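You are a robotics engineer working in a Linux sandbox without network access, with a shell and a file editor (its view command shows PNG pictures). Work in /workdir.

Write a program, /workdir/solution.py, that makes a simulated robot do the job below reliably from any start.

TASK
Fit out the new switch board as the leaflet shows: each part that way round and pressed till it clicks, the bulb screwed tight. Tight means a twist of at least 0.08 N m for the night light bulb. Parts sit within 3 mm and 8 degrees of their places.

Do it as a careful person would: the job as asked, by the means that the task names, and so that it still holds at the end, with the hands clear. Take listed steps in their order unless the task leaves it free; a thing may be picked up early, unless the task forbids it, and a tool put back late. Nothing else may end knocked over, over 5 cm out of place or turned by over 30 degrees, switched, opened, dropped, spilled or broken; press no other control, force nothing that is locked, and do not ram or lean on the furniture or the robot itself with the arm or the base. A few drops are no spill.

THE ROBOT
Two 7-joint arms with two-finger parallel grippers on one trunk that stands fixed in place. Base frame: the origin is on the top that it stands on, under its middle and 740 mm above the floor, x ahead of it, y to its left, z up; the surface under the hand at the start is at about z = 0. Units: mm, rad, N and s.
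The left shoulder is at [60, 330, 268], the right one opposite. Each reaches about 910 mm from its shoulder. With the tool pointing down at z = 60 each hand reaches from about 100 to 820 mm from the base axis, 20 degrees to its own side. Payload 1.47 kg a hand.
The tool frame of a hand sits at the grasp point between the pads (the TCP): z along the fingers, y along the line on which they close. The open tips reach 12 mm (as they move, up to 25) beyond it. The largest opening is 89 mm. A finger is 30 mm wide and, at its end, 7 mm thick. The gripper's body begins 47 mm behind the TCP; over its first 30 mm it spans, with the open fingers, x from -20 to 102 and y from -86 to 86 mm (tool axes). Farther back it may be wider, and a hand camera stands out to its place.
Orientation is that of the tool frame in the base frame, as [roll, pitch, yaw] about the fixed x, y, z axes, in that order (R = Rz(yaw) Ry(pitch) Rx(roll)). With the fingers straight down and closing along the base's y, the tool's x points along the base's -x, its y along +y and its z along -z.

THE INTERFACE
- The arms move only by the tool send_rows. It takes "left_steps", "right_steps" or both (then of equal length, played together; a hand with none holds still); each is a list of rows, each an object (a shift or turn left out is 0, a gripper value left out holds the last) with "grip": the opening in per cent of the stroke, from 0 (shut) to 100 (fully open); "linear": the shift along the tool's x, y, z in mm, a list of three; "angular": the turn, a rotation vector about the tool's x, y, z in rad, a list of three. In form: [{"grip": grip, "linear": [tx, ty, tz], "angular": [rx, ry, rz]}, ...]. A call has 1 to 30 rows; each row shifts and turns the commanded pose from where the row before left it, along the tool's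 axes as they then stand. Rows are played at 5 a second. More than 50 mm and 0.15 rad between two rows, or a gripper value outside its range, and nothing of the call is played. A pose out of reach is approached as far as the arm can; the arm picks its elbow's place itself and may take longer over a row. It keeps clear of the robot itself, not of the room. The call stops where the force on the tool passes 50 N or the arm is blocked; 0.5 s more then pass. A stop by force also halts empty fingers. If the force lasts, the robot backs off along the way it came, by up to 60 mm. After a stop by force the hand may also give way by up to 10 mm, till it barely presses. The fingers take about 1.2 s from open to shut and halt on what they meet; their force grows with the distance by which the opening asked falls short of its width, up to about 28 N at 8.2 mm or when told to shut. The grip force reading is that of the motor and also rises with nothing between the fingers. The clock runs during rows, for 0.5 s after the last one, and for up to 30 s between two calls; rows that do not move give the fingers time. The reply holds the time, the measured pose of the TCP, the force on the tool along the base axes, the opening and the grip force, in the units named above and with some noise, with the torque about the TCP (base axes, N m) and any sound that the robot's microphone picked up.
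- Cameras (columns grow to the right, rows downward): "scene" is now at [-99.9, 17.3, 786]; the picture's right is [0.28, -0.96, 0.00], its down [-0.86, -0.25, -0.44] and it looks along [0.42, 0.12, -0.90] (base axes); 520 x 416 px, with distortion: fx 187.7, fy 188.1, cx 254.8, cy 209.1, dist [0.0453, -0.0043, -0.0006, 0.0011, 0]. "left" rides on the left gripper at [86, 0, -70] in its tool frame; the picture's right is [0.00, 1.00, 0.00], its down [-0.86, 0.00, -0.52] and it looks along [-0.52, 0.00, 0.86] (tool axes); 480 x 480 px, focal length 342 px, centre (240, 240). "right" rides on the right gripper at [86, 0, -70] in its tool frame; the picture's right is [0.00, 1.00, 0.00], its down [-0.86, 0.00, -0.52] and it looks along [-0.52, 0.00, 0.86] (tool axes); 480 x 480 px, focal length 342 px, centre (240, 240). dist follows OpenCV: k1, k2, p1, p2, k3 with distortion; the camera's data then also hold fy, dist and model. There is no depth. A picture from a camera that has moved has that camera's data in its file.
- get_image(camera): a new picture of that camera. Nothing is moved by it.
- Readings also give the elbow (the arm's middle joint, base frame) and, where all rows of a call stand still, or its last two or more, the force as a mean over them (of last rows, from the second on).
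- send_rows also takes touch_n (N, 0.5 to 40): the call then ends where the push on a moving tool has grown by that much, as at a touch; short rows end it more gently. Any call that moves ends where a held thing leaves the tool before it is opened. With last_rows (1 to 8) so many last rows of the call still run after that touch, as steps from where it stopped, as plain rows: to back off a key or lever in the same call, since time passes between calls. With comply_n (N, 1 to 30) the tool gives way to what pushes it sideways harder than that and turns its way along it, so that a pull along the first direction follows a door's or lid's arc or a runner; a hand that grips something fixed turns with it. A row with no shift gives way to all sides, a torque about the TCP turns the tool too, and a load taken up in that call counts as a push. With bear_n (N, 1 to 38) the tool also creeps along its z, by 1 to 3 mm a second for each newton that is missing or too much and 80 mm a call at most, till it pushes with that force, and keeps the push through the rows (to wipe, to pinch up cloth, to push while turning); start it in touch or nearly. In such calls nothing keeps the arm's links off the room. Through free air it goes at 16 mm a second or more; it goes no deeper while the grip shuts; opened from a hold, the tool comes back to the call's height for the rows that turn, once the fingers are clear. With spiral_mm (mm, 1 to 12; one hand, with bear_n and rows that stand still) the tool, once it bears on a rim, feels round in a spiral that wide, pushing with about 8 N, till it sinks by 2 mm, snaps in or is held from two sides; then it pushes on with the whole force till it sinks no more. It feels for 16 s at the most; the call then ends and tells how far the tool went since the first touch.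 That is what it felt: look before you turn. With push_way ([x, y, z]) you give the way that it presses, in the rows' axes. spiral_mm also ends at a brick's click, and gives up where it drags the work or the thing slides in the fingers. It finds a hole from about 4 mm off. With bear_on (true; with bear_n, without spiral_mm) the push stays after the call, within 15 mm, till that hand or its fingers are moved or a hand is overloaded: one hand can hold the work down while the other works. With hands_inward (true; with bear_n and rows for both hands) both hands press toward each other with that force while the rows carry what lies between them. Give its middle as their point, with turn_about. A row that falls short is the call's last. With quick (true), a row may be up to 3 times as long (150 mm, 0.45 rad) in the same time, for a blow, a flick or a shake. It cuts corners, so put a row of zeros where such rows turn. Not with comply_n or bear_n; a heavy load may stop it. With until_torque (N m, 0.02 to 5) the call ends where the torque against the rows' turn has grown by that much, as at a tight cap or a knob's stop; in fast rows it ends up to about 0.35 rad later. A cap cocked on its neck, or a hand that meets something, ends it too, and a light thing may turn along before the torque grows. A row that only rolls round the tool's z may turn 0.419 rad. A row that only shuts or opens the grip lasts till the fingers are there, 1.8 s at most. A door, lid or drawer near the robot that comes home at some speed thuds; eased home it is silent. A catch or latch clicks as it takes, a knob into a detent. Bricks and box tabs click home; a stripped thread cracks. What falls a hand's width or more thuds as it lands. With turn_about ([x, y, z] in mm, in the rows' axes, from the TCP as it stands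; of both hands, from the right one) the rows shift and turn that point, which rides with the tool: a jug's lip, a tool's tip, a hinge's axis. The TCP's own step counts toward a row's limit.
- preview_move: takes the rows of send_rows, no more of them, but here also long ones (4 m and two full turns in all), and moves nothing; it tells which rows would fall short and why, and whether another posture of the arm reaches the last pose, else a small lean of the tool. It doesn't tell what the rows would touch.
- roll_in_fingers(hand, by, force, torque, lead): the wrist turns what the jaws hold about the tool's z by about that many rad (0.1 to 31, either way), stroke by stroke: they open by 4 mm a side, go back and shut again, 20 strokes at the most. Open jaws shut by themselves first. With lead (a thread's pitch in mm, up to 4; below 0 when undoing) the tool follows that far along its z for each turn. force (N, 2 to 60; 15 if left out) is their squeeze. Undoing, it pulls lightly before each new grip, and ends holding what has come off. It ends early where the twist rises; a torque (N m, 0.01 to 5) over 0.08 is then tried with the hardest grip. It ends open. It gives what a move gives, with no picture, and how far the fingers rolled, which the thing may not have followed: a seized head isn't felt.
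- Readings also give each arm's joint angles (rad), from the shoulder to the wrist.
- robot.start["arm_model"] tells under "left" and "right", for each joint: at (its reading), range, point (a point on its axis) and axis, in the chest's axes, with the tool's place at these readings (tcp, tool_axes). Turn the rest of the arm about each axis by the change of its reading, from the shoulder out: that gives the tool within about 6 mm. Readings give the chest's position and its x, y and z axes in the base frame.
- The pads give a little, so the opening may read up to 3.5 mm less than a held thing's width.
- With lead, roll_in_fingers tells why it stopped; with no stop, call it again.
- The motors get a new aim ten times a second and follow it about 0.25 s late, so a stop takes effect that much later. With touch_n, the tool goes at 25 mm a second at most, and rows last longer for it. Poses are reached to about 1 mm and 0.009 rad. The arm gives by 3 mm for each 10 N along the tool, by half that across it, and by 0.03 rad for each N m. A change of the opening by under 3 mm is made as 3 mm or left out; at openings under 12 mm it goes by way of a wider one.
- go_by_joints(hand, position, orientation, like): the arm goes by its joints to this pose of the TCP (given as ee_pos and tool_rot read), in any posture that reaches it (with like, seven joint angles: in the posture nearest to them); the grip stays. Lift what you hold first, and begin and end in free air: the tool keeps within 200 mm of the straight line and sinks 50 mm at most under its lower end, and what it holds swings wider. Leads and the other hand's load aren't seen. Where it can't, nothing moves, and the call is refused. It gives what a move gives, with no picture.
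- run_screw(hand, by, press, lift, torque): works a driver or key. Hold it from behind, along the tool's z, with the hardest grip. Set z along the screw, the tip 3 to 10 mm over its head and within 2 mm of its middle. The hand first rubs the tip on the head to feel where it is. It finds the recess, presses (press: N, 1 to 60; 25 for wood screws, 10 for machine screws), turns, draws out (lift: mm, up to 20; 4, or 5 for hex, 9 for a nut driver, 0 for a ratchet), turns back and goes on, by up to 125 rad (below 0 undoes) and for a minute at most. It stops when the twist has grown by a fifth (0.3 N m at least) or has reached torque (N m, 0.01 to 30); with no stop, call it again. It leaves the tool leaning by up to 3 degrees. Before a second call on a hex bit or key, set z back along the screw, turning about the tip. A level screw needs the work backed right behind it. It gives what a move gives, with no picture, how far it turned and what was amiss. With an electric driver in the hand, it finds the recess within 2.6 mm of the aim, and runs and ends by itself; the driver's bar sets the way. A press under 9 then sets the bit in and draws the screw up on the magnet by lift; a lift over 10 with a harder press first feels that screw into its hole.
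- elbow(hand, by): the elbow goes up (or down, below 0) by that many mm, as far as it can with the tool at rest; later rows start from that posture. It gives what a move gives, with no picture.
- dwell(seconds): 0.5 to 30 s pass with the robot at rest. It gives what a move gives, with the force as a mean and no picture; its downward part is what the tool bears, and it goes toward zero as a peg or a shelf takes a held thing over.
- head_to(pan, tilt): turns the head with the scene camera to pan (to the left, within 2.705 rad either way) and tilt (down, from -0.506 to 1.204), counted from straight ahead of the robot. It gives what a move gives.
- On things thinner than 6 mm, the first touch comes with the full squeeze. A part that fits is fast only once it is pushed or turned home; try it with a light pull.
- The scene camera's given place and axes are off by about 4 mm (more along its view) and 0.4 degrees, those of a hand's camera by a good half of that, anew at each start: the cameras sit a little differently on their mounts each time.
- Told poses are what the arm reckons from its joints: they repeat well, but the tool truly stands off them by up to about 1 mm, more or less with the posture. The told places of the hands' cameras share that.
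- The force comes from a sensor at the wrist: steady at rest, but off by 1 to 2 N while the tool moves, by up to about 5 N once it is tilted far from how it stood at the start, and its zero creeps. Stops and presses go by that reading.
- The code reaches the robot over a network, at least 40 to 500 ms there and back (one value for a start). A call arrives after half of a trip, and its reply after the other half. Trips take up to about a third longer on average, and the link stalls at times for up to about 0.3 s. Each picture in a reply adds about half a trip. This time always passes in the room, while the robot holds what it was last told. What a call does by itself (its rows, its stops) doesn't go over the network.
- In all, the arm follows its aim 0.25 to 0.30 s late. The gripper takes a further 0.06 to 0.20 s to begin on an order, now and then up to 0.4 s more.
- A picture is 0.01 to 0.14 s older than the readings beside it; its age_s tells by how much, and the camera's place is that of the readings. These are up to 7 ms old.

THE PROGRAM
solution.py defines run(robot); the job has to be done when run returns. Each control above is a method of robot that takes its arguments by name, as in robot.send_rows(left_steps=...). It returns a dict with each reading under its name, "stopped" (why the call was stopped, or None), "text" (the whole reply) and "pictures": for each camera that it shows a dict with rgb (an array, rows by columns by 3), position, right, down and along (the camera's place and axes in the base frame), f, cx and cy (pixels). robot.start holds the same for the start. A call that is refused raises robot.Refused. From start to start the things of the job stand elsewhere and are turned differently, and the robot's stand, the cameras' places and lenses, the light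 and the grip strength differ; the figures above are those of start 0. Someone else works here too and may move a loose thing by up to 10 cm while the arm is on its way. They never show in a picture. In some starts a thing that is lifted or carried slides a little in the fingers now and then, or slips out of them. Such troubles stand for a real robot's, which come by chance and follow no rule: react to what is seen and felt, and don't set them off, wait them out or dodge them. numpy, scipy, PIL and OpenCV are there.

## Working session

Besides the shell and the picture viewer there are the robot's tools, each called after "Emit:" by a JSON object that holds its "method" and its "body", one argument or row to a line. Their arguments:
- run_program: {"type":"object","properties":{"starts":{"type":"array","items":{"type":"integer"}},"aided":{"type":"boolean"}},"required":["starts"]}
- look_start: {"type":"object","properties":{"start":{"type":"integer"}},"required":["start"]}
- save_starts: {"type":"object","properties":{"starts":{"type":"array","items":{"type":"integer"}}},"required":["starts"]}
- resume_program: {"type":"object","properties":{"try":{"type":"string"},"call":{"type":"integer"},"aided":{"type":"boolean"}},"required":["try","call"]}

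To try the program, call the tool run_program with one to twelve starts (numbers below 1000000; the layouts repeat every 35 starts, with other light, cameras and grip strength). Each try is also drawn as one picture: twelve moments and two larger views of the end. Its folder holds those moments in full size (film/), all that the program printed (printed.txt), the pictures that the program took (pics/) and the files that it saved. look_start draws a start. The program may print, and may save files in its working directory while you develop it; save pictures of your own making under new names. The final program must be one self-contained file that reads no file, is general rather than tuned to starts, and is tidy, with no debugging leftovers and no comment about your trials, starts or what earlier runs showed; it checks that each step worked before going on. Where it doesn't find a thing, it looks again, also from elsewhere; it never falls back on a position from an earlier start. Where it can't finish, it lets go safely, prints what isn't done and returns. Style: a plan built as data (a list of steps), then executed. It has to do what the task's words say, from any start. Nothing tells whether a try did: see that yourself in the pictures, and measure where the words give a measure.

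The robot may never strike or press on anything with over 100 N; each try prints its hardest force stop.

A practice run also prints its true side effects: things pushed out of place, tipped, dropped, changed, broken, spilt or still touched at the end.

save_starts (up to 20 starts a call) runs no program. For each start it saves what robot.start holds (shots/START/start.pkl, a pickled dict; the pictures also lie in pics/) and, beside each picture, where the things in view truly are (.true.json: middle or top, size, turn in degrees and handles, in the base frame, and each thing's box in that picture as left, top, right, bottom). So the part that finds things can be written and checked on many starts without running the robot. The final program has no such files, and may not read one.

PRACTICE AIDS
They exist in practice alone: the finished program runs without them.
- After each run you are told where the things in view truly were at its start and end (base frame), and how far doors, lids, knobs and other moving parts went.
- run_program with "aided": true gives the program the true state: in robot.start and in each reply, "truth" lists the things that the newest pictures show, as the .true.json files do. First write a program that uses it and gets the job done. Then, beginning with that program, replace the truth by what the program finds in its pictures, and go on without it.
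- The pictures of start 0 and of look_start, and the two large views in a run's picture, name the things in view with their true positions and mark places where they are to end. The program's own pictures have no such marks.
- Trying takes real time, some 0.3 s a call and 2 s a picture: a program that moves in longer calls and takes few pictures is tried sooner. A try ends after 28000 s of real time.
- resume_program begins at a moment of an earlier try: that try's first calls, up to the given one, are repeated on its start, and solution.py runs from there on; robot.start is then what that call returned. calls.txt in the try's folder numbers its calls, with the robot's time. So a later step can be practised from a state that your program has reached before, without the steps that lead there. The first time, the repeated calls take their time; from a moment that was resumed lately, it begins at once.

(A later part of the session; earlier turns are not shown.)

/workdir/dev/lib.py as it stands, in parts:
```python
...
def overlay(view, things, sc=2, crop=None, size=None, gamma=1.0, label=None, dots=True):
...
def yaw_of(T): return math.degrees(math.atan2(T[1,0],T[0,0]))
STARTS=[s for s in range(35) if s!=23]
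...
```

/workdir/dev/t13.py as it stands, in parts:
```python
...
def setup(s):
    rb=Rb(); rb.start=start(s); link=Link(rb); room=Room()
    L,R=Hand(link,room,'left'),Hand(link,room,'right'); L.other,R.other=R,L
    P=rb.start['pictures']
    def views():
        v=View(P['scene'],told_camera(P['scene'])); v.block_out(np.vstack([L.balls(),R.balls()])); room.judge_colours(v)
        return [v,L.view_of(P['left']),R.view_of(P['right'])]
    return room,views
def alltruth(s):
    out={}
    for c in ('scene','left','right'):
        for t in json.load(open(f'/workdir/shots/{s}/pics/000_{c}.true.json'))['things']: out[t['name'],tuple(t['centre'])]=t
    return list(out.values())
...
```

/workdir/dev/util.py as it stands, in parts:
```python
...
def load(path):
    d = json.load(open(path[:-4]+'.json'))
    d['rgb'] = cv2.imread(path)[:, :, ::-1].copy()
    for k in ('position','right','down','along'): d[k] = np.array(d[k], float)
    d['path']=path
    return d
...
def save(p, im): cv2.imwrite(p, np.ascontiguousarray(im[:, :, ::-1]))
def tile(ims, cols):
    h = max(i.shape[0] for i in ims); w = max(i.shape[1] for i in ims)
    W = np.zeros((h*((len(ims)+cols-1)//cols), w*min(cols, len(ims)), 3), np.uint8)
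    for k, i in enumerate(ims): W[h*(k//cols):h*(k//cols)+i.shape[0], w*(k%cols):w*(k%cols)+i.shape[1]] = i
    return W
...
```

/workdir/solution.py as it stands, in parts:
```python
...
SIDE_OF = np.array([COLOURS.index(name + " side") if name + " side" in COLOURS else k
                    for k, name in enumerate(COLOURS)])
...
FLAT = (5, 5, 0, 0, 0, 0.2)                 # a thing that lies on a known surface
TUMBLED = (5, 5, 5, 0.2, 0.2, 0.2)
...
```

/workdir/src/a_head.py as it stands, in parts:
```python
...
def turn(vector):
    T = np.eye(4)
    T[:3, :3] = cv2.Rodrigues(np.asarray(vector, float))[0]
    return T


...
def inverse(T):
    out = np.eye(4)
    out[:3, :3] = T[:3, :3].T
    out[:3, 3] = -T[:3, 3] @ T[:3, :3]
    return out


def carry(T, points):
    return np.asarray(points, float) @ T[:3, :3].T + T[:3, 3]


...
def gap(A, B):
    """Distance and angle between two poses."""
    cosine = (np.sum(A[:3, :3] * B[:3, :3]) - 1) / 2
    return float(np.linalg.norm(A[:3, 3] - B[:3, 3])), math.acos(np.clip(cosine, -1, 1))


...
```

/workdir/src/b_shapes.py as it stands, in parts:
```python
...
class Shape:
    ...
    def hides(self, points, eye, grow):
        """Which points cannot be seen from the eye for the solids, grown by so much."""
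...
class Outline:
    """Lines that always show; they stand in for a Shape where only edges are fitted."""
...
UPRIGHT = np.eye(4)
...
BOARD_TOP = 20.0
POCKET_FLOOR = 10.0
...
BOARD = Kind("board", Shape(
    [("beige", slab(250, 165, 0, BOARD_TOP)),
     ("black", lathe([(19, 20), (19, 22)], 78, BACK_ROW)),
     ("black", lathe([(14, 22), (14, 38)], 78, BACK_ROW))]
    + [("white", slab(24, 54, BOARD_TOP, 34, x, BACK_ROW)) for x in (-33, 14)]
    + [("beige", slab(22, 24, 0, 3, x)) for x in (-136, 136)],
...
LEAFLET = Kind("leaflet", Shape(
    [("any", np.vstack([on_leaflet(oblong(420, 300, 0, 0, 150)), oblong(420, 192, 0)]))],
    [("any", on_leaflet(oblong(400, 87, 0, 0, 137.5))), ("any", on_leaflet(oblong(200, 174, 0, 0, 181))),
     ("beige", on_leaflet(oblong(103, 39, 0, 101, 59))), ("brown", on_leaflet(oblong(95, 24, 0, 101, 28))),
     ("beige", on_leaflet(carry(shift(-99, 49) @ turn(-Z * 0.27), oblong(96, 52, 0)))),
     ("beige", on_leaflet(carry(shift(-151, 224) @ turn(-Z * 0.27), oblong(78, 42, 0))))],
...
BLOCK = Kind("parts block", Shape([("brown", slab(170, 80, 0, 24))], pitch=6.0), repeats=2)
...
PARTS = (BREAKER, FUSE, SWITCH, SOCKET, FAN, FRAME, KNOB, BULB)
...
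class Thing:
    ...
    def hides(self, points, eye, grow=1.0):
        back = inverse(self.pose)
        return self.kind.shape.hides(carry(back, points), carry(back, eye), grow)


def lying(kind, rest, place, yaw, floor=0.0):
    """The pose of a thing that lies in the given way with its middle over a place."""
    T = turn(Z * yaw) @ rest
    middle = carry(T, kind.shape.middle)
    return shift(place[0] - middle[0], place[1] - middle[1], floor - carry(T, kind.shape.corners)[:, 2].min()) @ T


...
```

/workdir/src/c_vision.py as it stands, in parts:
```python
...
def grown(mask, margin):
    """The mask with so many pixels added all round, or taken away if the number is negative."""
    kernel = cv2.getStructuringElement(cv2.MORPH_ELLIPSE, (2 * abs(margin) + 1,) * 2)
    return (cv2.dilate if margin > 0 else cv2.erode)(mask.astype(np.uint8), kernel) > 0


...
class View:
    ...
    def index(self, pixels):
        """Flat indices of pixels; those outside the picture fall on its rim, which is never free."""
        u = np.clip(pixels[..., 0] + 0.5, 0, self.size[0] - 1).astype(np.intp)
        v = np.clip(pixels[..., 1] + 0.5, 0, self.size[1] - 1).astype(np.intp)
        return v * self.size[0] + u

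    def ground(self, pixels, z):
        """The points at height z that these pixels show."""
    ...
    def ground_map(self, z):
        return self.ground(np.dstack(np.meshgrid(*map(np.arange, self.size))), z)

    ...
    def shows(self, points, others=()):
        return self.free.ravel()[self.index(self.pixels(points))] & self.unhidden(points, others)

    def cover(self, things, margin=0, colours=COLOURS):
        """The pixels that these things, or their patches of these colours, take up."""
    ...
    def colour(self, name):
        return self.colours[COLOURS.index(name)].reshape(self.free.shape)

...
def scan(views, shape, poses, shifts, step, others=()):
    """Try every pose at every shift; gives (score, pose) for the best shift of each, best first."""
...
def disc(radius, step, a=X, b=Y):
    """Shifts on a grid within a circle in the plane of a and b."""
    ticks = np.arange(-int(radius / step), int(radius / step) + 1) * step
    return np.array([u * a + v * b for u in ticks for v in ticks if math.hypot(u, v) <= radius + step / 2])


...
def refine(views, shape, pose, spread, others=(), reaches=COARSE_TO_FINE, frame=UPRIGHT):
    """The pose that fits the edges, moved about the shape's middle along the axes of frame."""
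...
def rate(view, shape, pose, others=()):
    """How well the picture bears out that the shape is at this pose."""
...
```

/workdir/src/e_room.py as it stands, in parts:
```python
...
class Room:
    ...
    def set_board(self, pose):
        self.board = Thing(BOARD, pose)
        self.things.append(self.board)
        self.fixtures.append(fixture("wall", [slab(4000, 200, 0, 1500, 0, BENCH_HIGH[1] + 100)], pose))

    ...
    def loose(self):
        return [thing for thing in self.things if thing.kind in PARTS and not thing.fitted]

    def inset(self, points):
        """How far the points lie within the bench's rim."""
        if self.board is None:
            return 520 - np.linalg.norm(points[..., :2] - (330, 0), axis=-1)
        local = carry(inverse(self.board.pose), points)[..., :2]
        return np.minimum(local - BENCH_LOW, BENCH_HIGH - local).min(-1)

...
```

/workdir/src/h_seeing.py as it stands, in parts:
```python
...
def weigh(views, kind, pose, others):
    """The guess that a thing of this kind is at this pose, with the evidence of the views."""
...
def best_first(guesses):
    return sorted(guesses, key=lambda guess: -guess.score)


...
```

```bash
cd /workdir && cat >> src/h_seeing.py <<'E'
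def strange_pixels(view, room):
    """The pixels that show something not yet known on the bench, the board or the block."""
    board, blocks = [room.board], [thing for thing in room.things if thing.kind is BLOCK]
    tinted = (abs(view.redness) > 0.13) | (abs(view.yellowness) > 0.16)
    on_bench = tinted | (view.contrast > 1.7 * view.faint) | (view.shade > 0.3) | (view.shade < -0.8)
    on_bench &= (room.inset(view.ground_map(15)) > 0) & ~view.cover(board + blocks, 3)
    beige = (view.yellowness > 0.11) & (view.redness < view.yellowness)
    fittings = view.cover(board, 3, ["white", "black"]) | (view.cover(board, 3, ["spot"]) & (view.shade < 0) & ~tinted)
    on_board = view.cover(board, -1) & ~beige & ~fittings
    on_block = view.cover(blocks, -2) & (view.colour("brown") < -0.5)
    strange = (on_bench | on_board | on_block) & view.free
    known = view.cover(room.others(*board, *blocks) + view.screens, 4)
    return ndimage.binary_fill_holes(grown(grown(strange & ~known, 2), -2)) & ~known


def floors_at(view, pixel, room):
    """The heights at which a thing that shows at this pixel may rest."""
    heights = {BOARD: (POCKET_FLOOR, BOARD_TOP, 35), BLOCK: (12, 24)}
    return [0.0] + [height for thing in room.things if thing.kind in heights for height in heights[thing.kind]
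                    if thing.hides(view.ground(pixel[None], height + 15) * (1, 1, 0), thing.middle + 1e5 * Z)[0]]


def recognise(views, pixel, room, odd=False):
    """Guesses, the best first, at what shows at a pixel of the last view; odd allows for any way of lying."""
    view, others, rough = views[-1], room.things, []
    near = view.index(pixel + disc(10, 2)[:, :2] * view.zoom(view.ground(pixel, 15)))
    for kind in (*PARTS, BLOCK):
        shape = kind.shape
        if view.colours[[shape.colour[0], SIDE_OF[shape.colour[0]]]][:, near].max(0).mean() < -0.6:
            continue
        step = max(3.0, shape.radius / 13)
        yaws = np.arange(0, 2 * np.pi / kind.repeats, min(np.pi / 12, 1.4 * step / shape.radius)) if kind.repeats else [0]
        for rest, floor in itertools.product(kind.rests + kind.odd_rests * odd, floors_at(view, pixel, room)):
            place = view.ground(pixel, carry(lying(kind, rest, (0, 0), 0, floor), shape.middle)[2])
            turns = yaws if abs(rest[2, 2]) > 0.99 else np.radians(np.arange(0, 360, 12))
            poses = [lying(kind, rest, place, yaw, floor) for yaw in turns]
            rough += [(score, kind, pose) for score, pose in
                      distinct(scan(views, shape, poses, disc(0.75 * shape.radius, step), step, others))[:4]]
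    guesses = []
    for _, kind, pose in sorted(rough, key=lambda entry: -entry[0])[:16 if odd else 9]:
        pose = refine(views, kind.shape, pose, FLAT, others)
        guesses.append(weigh(views, kind, pose, others))
        if odd and len(views) > 1:
            guesses.append(weigh(views, kind, refine(views, kind.shape, pose, TUMBLED, others), others))
            guesses[-1].score -= 0.12 * abs(guesses[-1].score)
    return best_first(guesses)


def distinct(ranked):
    """Those of the ranked (score, pose) that are turned well away from every better one."""
    kept = []
    for score, pose in ranked:
        if all(gap(pose, other)[1] > 0.5 for _, other in kept):
            kept.append((score, pose))
    return kept


def alike(a, b):
    """Whether two things are of a kind and turned much the same way."""
    if a.kind is not b.kind or not a.kind.repeats:
        return a.kind is b.kind and a.pose[:3, 2] @ b.pose[:3, 2] > 0.9
    return any(gap(a.pose, pose)[1] < 0.4 for pose in twins(b.kind, b.pose))


def twins(kind, pose):
    """The poses at which a thing looks as it does at the given one."""
    count = kind.repeats or 12
    return [pose @ turn(Z * 2 * np.pi * k / count) for k in range(count)]


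def notice(view, room):
    """Bring what is known of the loose things up to date with a view."""
    for thing in room.loose() + [thing for thing in room.things if thing.kind is BLOCK]:
        shape, others = thing.kind.shape, room.others(thing)
        if view.shows(carry(thing.pose, shape.corners)).any():
            rating = rate(view, shape, refine([view], shape, thing.pose, FLAT, others), others)
            if view.zoom(thing.middle) * rating.shown > thing.zoom or (rating.shown > 0.3 and rating.match < 0.15):
                room.things.remove(thing)
    zoom = view.focal[0] / np.linalg.norm(view.ground_map(15) - view.eye, axis=-1)
    untried, strange = zoom > 0.5, strange_pixels(view, room)
    for _ in range(20):
        depth = cv2.distanceTransform(strange.astype(np.uint8), cv2.DIST_L2, 3) * untried / zoom
        row, column = np.unravel_index(depth.argmax(), depth.shape)
        if depth[row, column] < 6.5:
            break
        guesses = recognise([view], np.array([column, row]), room)
        if guesses and guesses[0].thing.match < 0.45:
            guesses = recognise([view], np.array([column, row]), room, odd=True)
        untried &= np.hypot(*(np.indices(depth.shape).T - (row, column)).T) > 18 * zoom[row, column]
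        if guesses and guesses[0].thing.match > 0.33:
            room.things.append(guesses[0].thing)
            strange = strange_pixels(view, room)


E
cat > dev/t14.py <<'E'
from t13 import *
bl=pickle.load(open('bl.pkl','rb')); ims=[]
def check(room,tr,vs=None):
    used=set()
    for t in room.things[2:]:
        k=min(range(len(tr)),key=lambda k:np.linalg.norm(tr[k]['centre']-t.middle)); q=tr[k]; d=t.middle-q['centre']; used.add(k)
        ok=t.kind.name in q['name'] and np.linalg.norm(d)<12
        ref=Thing(t.kind,lying(t.kind,t.kind.rests[0] if q['tilt']>45 else UPRIGHT,q['centre'],np.radians(q['yaw']+(180 if q['tilt']>45 else 0))))
        if not ok or not alike(t,ref): print('    ','WRONG' if not ok else 'turned',t.kind.name,'is',q['name'],d,'match %.2f zoom %.2f'%(t.match,t.zoom))
    for k,q in enumerate(tr):
        if k not in used and 'leaf' not in q['name'] and (vs is None or any(v.shows(np.array([q['centre']]),room.things[:2])[0] and v.zoom(np.array(q['centre']))>.55 for v in vs)): print('     MISSED',q['name'],q['centre'])
if __name__=='__main__':
  for s in [int(a) for a in sys.argv[1:]] or STARTS:
    room,views=setup(s); room.set_board(bl[s][0]); room.things.append(Thing(LEAFLET,bl[s][1])); vs=views()[1:]; t=time.time()
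    for v in vs:
        m=strange_pixels(v,room); notice(v,room); im=overlay(v,room.things,1,dots=False,label=s); im[m&~grown(m,-1)]=(255,0,255); ims.append(im)
    print(s,len(room.things)-2,round(time.time()-t,1),[round(float(t.match),2) for t in room.things[2:]]); check(room,alltruth(s),vs)
  save('../v/a.png',tile(ims[:12],4))
E
cd dev && python3 t14.py
```

```text
0 9 7.3 [0.77, 0.9, 0.63, 0.68, 0.63, 0.75, 0.81, 0.65, 0.79]
     turned night light bulb is night light bulb [-4.7   2.26  0.27] match 0.75 zoom 0.64
     WRONG fan speed knob is switch module [186.82 311.6   -3.5 ] match 0.81 zoom 0.11
1 11 10.0 [0.82, 0.8, 0.75, 0.64, 0.75, 0.85, 0.34, 0.86, 0.79, 0.52, 0.8]
     turned night light bulb is night light bulb [-2.01  2.28  0.27] match 0.75 zoom 0.67
     WRONG circuit breaker is parts block [249.12 250.32   5.  ] match 0.34 zoom 0.50
     WRONG circuit breaker is face frame [ 88.34 -14.02   9.  ] match 0.52 zoom 0.08
     WRONG circuit breaker is small circuit breaker [ 46.84 -58.35   0.  ] match 0.80 zoom 0.07
2 8 22.9 [0.82, 0.79, 0.88, 0.76, 0.38, 0.83, 0.8, 0.75]
     turned night light bulb is night light bulb [-0.38 -0.5   0.27] match 0.88 zoom 0.96
     WRONG circuit breaker is parts block [211.33 333.28   5.  ] match 0.38 zoom 0.43
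3 14 43.8 [0.8, 0.83, 0.94, 0.74, 0.9, 0.34, 0.64, 0.66, 0.84, 0.74, 0.55, 0.38, 0.69, 0.42]
     turned night light bulb is night light bulb [-3.23 -1.03  0.27] match 0.90 zoom 0.77
     WRONG fan speed knob is night light bulb [221.07 118.69   0.7 ] match 0.34 zoom 0.54
     WRONG fan speed knob is night light bulb [205.94 143.05  -3.5 ] match 0.64 zoom 0.54
     WRONG socket module is fan speed knob [-41.81  96.76   6.  ] match 0.55 zoom 0.44
     WRONG socket module is fan speed knob [ -6.89 122.08  14.  ] match 0.38 zoom 0.78
     WRONG fan speed knob is parts block [ -8.26 -67.09   0.7 ] match 0.69 zoom 0.49
     WRONG switch module is fuse carrier [-107.23   12.     10.  ] match 0.42 zoom 0.57
4 11 26.1 [0.77, 0.76, 0.71, 0.6, 0.58, 0.79, 0.9, 0.84, 0.86, 0.71, 0.7]
     WRONG switch module is switch module [-239.57  122.93    0.  ] match 0.60 zoom 0.69
     WRONG fan speed knob is switch module [285.34 136.5   -3.5 ] match 0.58 zoom 0.53
     turned night light bulb is night light bulb [-1.2   2.11  0.27] match 0.90 zoom 0.58
     WRONG socket module is socket module [168.75 -53.1    0.  ] match 0.71 zoom 0.20
     WRONG socket module is socket module [136.88   2.37   0.  ] match 0.70 zoom 0.21
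5 7 5.1 [0.82, 0.89, 0.68, 0.8, 0.95, 0.84, 0.79]
     turned night light bulb is night light bulb [0.19 0.43 0.27] match 0.95 zoom 0.54
6 11 16.1 [0.81, 0.82, 0.69, 0.68, 0.84, 0.48, 0.44, 0.73, 0.91, 0.83, 0.57]
     WRONG socket module is fuse carrier [-107.79  266.43    5.  ] match 0.48 zoom 0.80
     WRONG circuit breaker is small circuit breaker [196.14 139.28   0.  ] match 0.44 zoom 0.50
     turned night light bulb is night light bulb [-1.82  1.12  0.27] match 0.83 zoom 0.72
     WRONG switch module is socket module [114.41 -11.79  17.  ] match 0.57 zoom 0.86
7 13 15.7 [0.83, 0.79, 0.88, 0.49, 0.83, 0.78, 0.68, 0.69, 0.5, 0.37, 0.46, 0.42, 0.48]
     turned night light bulb is night light bulb [1.1  2.39 0.27] match 0.88 zoom 0.78
     WRONG circuit breaker is night light bulb [ -4.89 -25.97   5.  ] match 0.49 zoom 0.31
     WRONG switch module is fuse carrier [-32.69  26.55   2.  ] match 0.68 zoom 0.42
     WRONG fuse carrier is fan speed module [  3.59   1.37 -11.  ] match 0.69 zoom 0.32
     WRONG fan speed knob is fuse carrier [-14.86 -21.89  -1.5 ] match 0.50 zoom 0.54
     WRONG circuit breaker is fuse carrier [-49.26 -26.62  18.  ] match 0.37 zoom 0.31
     WRONG fan speed knob is parts block [ -5.93 -57.01   0.7 ] match 0.46 zoom 0.63
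     WRONG fan speed knob is parts block [ 28.99 -29.37   0.7 ] match 0.42 zoom 0.60
     WRONG fan speed knob is parts block [-32.41 -70.97  -3.5 ] match 0.48 zoom 0.31
8 9 9.0 [0.74, 0.88, 0.8, 0.89, 0.78, 0.82, 0.36, 0.78, 0.8]
     turned night light bulb is night light bulb [-0.53  0.41  0.27] match 0.89 zoom 0.91
     WRONG circuit breaker is fuse carrier [346.65  41.46   7.  ] match 0.36 zoom 0.49
9 10 7.2 [0.86, 0.89, 0.75, 0.79, 0.85, 0.52, 0.4, 0.74, 0.91, 0.57]
     WRONG parts block is switch module [132.6  -14.61  -0.  ] match 0.86 zoom 0.43
     turned night light bulb is night light bulb [0.5  1.64 0.27] match 0.85 zoom 0.70
     WRONG socket module is fuse carrier [-22.53  10.71   5.  ] match 0.52 zoom 0.02
     WRONG circuit breaker is face frame [58.04 19.15 19.02] match 0.40 zoom 0.92
10 6 4.6 [0.34, 0.89, 0.82, 0.78, 0.73, 0.87]
     WRONG fan speed knob is face frame [ 65.22 -37.37   0.5 ] match 0.34 zoom 0.64
11 8 5.4 [0.83, 0.81, 0.89, 0.8, 0.74, 0.49, 0.66, 0.43]
     WRONG socket module is fuse carrier [-150.64  296.05    5.  ] match 0.49 zoom 0.40
     turned switch module is switch module [1.21 3.41 0.  ] match 0.66 zoom 0.22
     WRONG circuit breaker is fuse carrier [224.05 171.39  17.02] match 0.43 zoom 0.51
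12 8 3.5 [0.79, 0.67, 0.7, 0.6, 0.68, 0.83, 0.71, 0.72]
     WRONG circuit breaker is small circuit breaker [-9.01  8.15  0.  ] match 0.68 zoom 0.75
13 7 3.3 [0.78, 0.95, 0.77, 0.79, 0.85, 0.74, 0.74]
     turned night light bulb is night light bulb [-2.87  0.9   0.27] match 0.85 zoom 0.71
14 9 15.0 [0.8, 0.82, 0.86, 0.77, 0.33, 0.81, 0.88, 0.72, 0.72]
     turned night light bulb is night light bulb [-2.21  1.31  0.27] match 0.86 zoom 0.78
     WRONG socket module is small circuit breaker [-205.05  119.29   -2.  ] match 0.77 zoom 0.13
     WRONG circuit breaker is night light bulb [212.01 173.64   5.  ] match 0.33 zoom 0.55
     WRONG circuit breaker is fan speed knob [-11.15   7.35   8.  ] match 0.72 zoom 0.18
15 16 32.0 [0.85, 0.89, 0.71, 0.79, 0.39, 0.37, 0.52, 0.46, 0.58, 0.8, 0.73, 0.45, 0.48, 0.39, 0.45, 0.4]
     WRONG switch module is night light bulb [-55.33 116.21   8.  ] match 0.39 zoom 0.51
     WRONG circuit breaker is switch module [242.76  98.77  15.02] match 0.37 zoom 0.52
     WRONG fuse carrier is switch module [141.75  57.51   4.48] match 0.52 zoom 0.64
     WRONG fuse carrier is night light bulb [-66.88 132.02  -2.  ] match 0.46 zoom 0.12
     WRONG switch module is switch module [116.61  15.12   0.  ] match 0.58 zoom 0.41
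     turned night light bulb is night light bulb [ 1.71 -1.53  0.27] match 0.73 zoom 0.96
     WRONG socket module is night light bulb [-22.34  52.94  21.  ] match 0.45 zoom 0.66
     WRONG fan speed knob is night light bulb [-25.52  11.43   6.5 ] match 0.48 zoom 0.90
     WRONG socket module is night light bulb [-76.49  -3.22  18.  ] match 0.39 zoom 0.84
     WRONG switch module is night light bulb [-122.13  -45.06   10.  ] match 0.45 zoom 0.35
     WRONG circuit breaker is night light bulb [-118.32  -55.51   21.5 ] match 0.40 zoom 0.63
16 7 4.7 [0.8, 0.85, 0.69, 0.8, 0.81, 0.9, 0.67]
     turned night light bulb is night light bulb [-0.61  0.5   0.27] match 0.90 zoom 0.91
     WRONG circuit breaker is switch module [ -42.91 -125.97    5.  ] match 0.67 zoom 0.22
17 5 3.9 [0.8, 0.65, 0.77, 0.83, 0.9]
18 6 5.5 [0.92, 0.74, 0.9, 0.82, 0.73, 0.78]
     turned night light bulb is night light bulb [-0.62  0.58  0.27] match 0.90 zoom 0.63
19 11 31.7 [0.81, 0.93, 0.69, 0.71, 0.86, 0.86, 0.79, 0.77, 0.56, 0.48, 0.58]
     turned night light bulb is night light bulb [-0.58  1.05  0.27] match 0.86 zoom 0.86
     WRONG fuse carrier is fuse carrier [-15.11  -4.5   10.  ] match 0.56 zoom 0.74
     WRONG switch module is socket module [12.95 79.34 25.  ] match 0.48 zoom 0.84
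     WRONG switch module is face frame [153.04  14.76   4.  ] match 0.58 zoom 0.52
20 8 20.6 [0.8, 0.82, 0.67, 0.81, 0.81, 0.81, 0.83, 0.39]
     turned night light bulb is night light bulb [0.01 0.73 0.27] match 0.81 zoom 0.91
     WRONG socket module is switch module [ -12.52 -117.72    3.  ] match 0.39 zoom 0.55
21 10 9.9 [0.85, 0.95, 0.74, 0.48, 0.77, 0.8, 0.74, 0.75, 0.57, 0.45]
     WRONG switch module is small circuit breaker [-95.64 217.59  -5.  ] match 0.48 zoom 0.43
     turned night light bulb is night light bulb [-0.4   0.42  0.27] match 0.80 zoom 0.75
     WRONG face frame is face frame [ 63.23 -78.71  -0.5 ] match 0.57 zoom 0.04
     WRONG face frame is face frame [  55.61 -104.05   -0.5 ] match 0.45 zoom 0.18
22 10 15.9 [0.82, 0.83, 0.76, 0.77, 0.53, 0.45, 0.76, 0.76, 0.71, 0.65]
     WRONG socket module is switch module [-77.36 313.32   3.  ] match 0.53 zoom 0.43
     WRONG circuit breaker is small circuit breaker [182.51 183.33   0.  ] match 0.45 zoom 0.50
     WRONG circuit breaker is night light bulb [23.63  2.94  5.  ] match 0.65 zoom 0.09
24 10 7.9 [0.85, 0.75, 0.92, 0.78, 0.82, 0.74, 0.86, 0.72, 0.77, 0.55]
     turned night light bulb is night light bulb [1.8  0.22 0.27] match 0.92 zoom 0.85
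     WRONG switch module is night light bulb [-117.45  256.01    0.  ] match 0.78 zoom 0.17
     turned fan speed module is fan speed module [-0.61  0.76 -0.5 ] match 0.77 zoom 0.21
     WRONG socket module is fan speed module [  30.62 -165.08   -6.  ] match 0.55 zoom 0.22
25 13 22.1 [0.85, 0.77, 0.76, 0.79, 0.74, 0.51, 0.77, 0.87, 0.66, 0.38, 0.47, 0.44, 0.51]
     turned night light bulb is night light bulb [-1.38 -1.91  0.27] match 0.76 zoom 0.65
     WRONG socket module is switch module [-47.88 229.12   3.  ] match 0.51 zoom 0.75
     WRONG switch module is fuse carrier [-121.68   26.83    2.  ] match 0.66 zoom 0.33
     WRONG socket module is fuse carrier [-73.1   68.78  10.  ] match 0.38 zoom 0.86
     WRONG socket module is small circuit breaker [-82.74   7.04   3.  ] match 0.47 zoom 0.66
     WRONG socket module is fuse carrier [-102.44   49.68    5.  ] match 0.44 zoom 0.42
     WRONG switch module is small circuit breaker [-57.61  31.36  -5.  ] match 0.51 zoom 0.25
26 10 30.7 [0.8, 0.93, 0.7, 0.76, 0.74, 0.81, 0.43, 0.71, 0.53, 0.85]
     turned night light bulb is night light bulb [-6.6   3.48  0.27] match 0.81 zoom 0.54
     WRONG circuit breaker is small circuit breaker [113.9  220.28  10.02] match 0.43 zoom 0.55
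     WRONG face frame is face frame [111.21 -56.76  -0.5 ] match 0.53 zoom 0.10
27 10 9.1 [0.84, 0.96, 0.75, 0.73, 0.86, 0.46, 0.43, 0.67, 0.83, 0.66]
     turned night light bulb is night light bulb [ 0.11 -1.77  0.27] match 0.86 zoom 0.72
     WRONG fuse carrier is fan speed module [  3.14  -3.2  -11.  ] match 0.46 zoom 0.18
     WRONG socket module is switch module [-197.97  133.15    3.  ] match 0.43 zoom 0.76
28 11 13.6 [0.91, 0.76, 0.55, 0.71, 0.83, 0.53, 0.45, 0.34, 0.6, 0.88, 0.81]
     WRONG socket module is small circuit breaker [-193.61  303.99   -2.  ] match 0.53 zoom 0.82
     WRONG circuit breaker is switch module [234.61 231.28   5.  ] match 0.45 zoom 0.50
     WRONG circuit breaker is switch module [218.49 206.28  15.02] match 0.34 zoom 0.52
     turned night light bulb is night light bulb [ 3.22 -0.94  0.27] match 0.81 zoom 0.84
29 14 44.5 [0.83, 0.78, 0.76, 0.62, 0.39, 0.76, 0.71, 0.75, 0.69, 0.52, 0.55, 0.41, 0.45, 0.45]
     turned switch module is switch module [ 4.41 -1.84  0.  ] match 0.62 zoom 0.64
     WRONG circuit breaker is small circuit breaker [ 98.68 262.56  10.02] match 0.39 zoom 0.54
     turned night light bulb is night light bulb [-0.94 -3.23  0.27] match 0.75 zoom 0.72
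     WRONG socket module is fuse carrier [-18.51  78.48  10.  ] match 0.52 zoom 0.55
     WRONG switch module is switch module [-67.09  37.03   0.  ] match 0.55 zoom 0.74
     WRONG socket module is fuse carrier [-55.42  27.83  13.  ] match 0.41 zoom 0.85
     WRONG switch module is fuse carrier [-86.69   6.18   2.  ] match 0.45 zoom 0.65
     WRONG socket module is switch module [-46.54  61.44   3.  ] match 0.45 zoom 0.73
30 12 16.5 [0.82, 0.73, 0.83, 0.42, 0.38, 0.48, 0.79, 0.45, 0.77, 0.89, 0.89, 0.74]
     WRONG fan speed knob is face frame [-23.51 -82.6    0.5 ] match 0.42 zoom 0.60
     WRONG fan speed knob is face frame [ -9.91 -23.95   0.5 ] match 0.38 zoom 0.61
     WRONG fan speed knob is face frame [ 4.44 43.65  0.5 ] match 0.48 zoom 0.61
     WRONG fan speed knob is face frame [12.32 84.69  0.5 ] match 0.45 zoom 0.61
     turned fan speed knob is fan speed knob [-0.67 -1.46 -0.5 ] match 0.89 zoom 0.60
31 10 27.1 [0.8, 0.91, 0.72, 0.83, 0.81, 0.58, 0.34, 0.66, 0.77, 0.9]
     turned night light bulb is night light bulb [-1.92 -0.36  0.27] match 0.83 zoom 0.72
     WRONG fan speed knob is night light bulb [171.44 176.11  -3.5 ] match 0.58 zoom 0.53
     WRONG circuit breaker is face frame [53.95 41.54  9.  ] match 0.34 zoom 0.84
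32 9 4.8 [0.86, 0.84, 0.78, 0.85, 0.74, 0.9, 0.83, 0.6, 0.72]
     turned night light bulb is night light bulb [-2.14  0.19  0.27] match 0.90 zoom 0.80
     WRONG fan speed knob is fuse carrier [-24.29  -2.63  -1.5 ] match 0.60 zoom 0.48
     WRONG fan speed knob is fuse carrier [-59.95 -21.91  -1.5 ] match 0.72 zoom 0.26
33 5 14.2 [0.78, 0.72, 0.9, 0.47, 0.46]
     WRONG circuit breaker is face frame [ 182.86 -401.86    9.  ] match 0.47 zoom 0.50
     WRONG fan speed knob is face frame [ 204.72 -374.75    0.5 ] match 0.46 zoom 0.28
34 12 29.9 [0.77, 0.7, 0.75, 0.71, 0.7, 0.59, 0.53, 0.63, 0.85, 0.83, 0.76, 0.73]
     turned night light bulb is night light bulb [-1.96  0.61  0.27] match 0.70 zoom 0.80
     WRONG socket module is switch module [-160.3   204.53    3.  ] match 0.59 zoom 0.30
     WRONG fan speed knob is parts block [221.66 348.2   -3.5 ] match 0.53 zoom 0.53
     WRONG fan speed knob is parts block [200.34 371.4   -3.5 ] match 0.63 zoom 0.44
```

View /workdir/v/a.png

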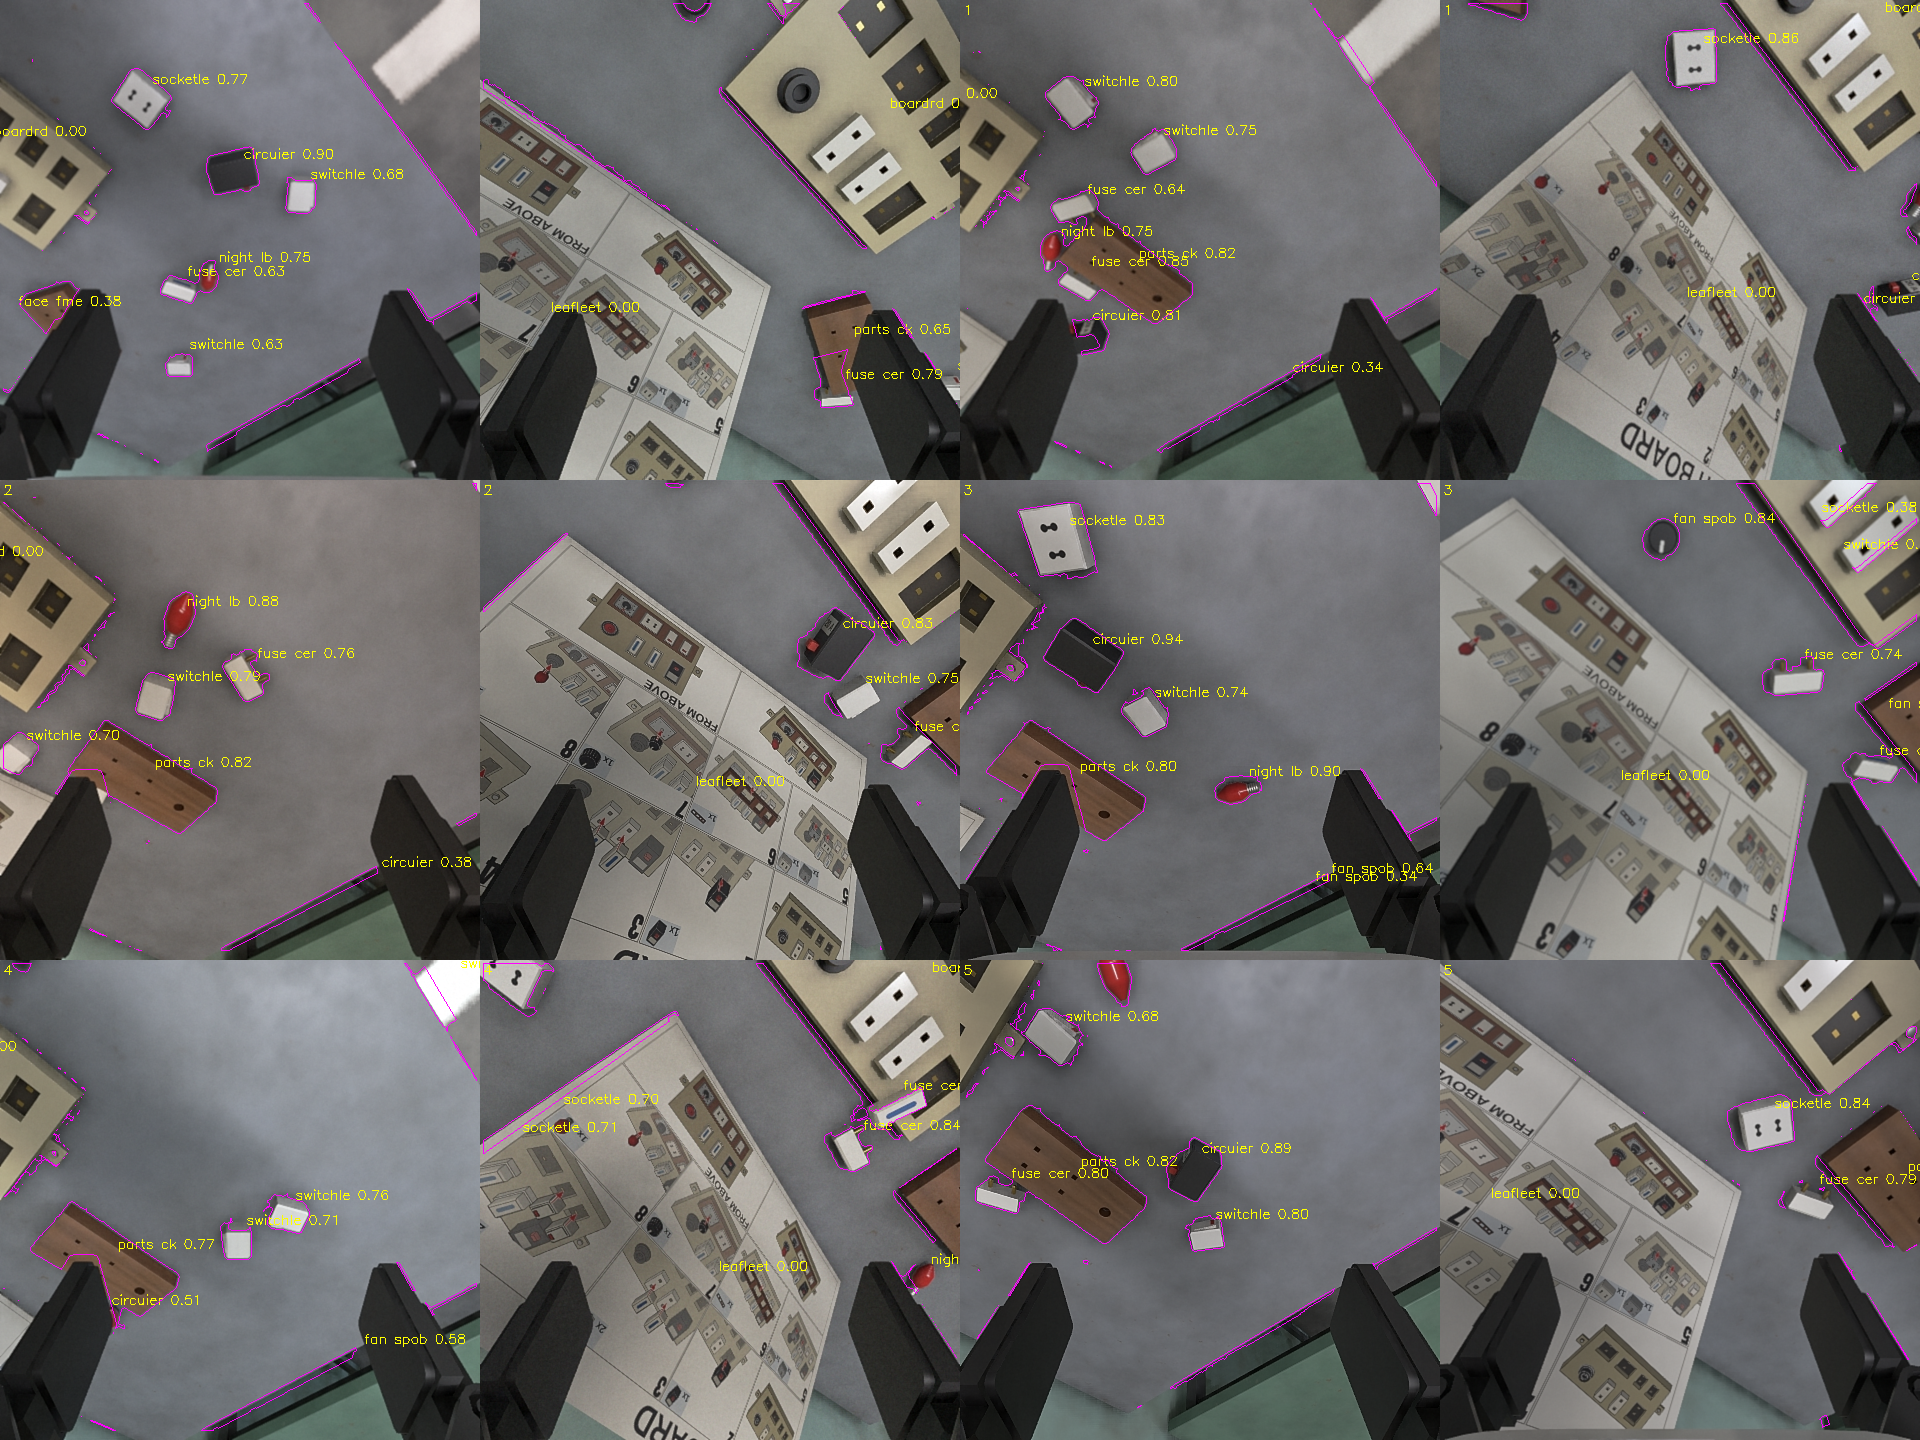

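```bash
cd /workdir/dev && cat > t15.py <<'E'
from t13 import *
bl=pickle.load(open('bl.pkl','rb'))
for s in STARTS:
    room,views=setup(s); room.set_board(bl[s][0]); room.things.append(Thing(LEAFLET,bl[s][1])); vs=views()
    B=refine(vs[1:],BOARD.shape,scan(vs[1:],BOARD.shape,[bl[s][0]],disc(15,3),3)[0][1],FLAT); out=[]
    for a,b,d in (((-660,-380,0),(-660,440,0),X),((660,-380,0),(660,440,0),X),((-660,-380,0),(660,-380,0),Y)):
      for use in (vs[1:],vs[:1]):
        o=Outline([(np.array(a,float),np.array(b,float))])
        for v in use: v.colours=None
        sc,p=scan(use,o,[B],np.array([B[:3,:3]@d*k for k in range(-90,91,2)]),2,room.things)[0]
        out.append('%5d'%((carry(inverse(B)@p,a))@d) if sc>40 else '    -')
    print(s,*out,B[:2,3].round(),round(yaw_of(B),1))
E
python3 t15.py
```

```text
0  -737  -676     -   676  -375  -373 [373. 194.] -134.7
1  -666  -687     -   669  -376  -380 [373. 193.] -134.8
2  -666  -678     -   666     -  -373 [374. 192.] -135.1
3  -661  -717     -   671     -  -378 [374. 193.] -134.9
4  -664  -677     -   660  -373  -370 [373. 194.] -134.7
5  -670  -680     -   665     -  -369 [302. 193.] -135.4
6  -665  -750     -   665  -375  -370 [373. 194.] -134.8
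7  -743  -729     -   709     -  -367 [172.  75.] -134.9
8  -666  -749     -   666     -  -376 [302. 122.] -135.0
9  -667  -739     -   666     -  -372 [277. 252.] -90.2
10     -  -670   670   656  -376  -376 [ 374. -194.] -45.1
11  -666  -676     -   669  -375  -380 [338. 228.] -135.0
12  -741  -673     -   667  -376  -378 [372. 195.] -134.7
13  -740  -647     -   668  -371  -379 [371. 193.] -134.2
14  -663  -749     -   661     -  -376 [373. 194.] -134.8
15  -665  -675     -   665  -376  -368 [373. 192.] -134.9
16  -668  -669     -   671     -  -385 [302. 193.] -135.0
17     -  -663   669   667  -376  -378 [ 302. -193.] -45.0
18  -669  -663     -   663  -378  -381 [374. 193.] -135.1
19  -670  -678     -   665     -  -363 [301. 123.] -135.3
20  -669  -650     -   669     -  -370 [303. 123.] -135.1
21  -668  -668     -   666  -375  -380 [373. 194.] -134.9
22  -736  -728     -   676  -375  -375 [337. 229.] -134.8
24  -669  -702     -   606     -  -402 [374. 194.] -135.2
25  -737  -668     -   665  -375  -382 [372. 193.] -135.1
26  -666  -660     -   670  -377  -373 [372. 193.] -135.0
27  -666  -666     -   666  -373  -373 [373. 192.] -134.8
28  -665  -730     -   671  -377  -368 [375. 194.] -135.4
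29  -665  -740     -   670     -  -383 [373. 191.] -135.1
30     -  -678   668   742     -  -384 [ 373. -193.] -45.1
31  -664  -749     -   668     -  -375 [337. 228.] -135.0
32  -666  -658     -   672     -  -376 [372. 192.] -134.8
33     -  -660   665   688  -375  -377 [ 372. -193.] -45.0
34  -663  -735     -   671     -  -376 [373. 193.] -134.8
```

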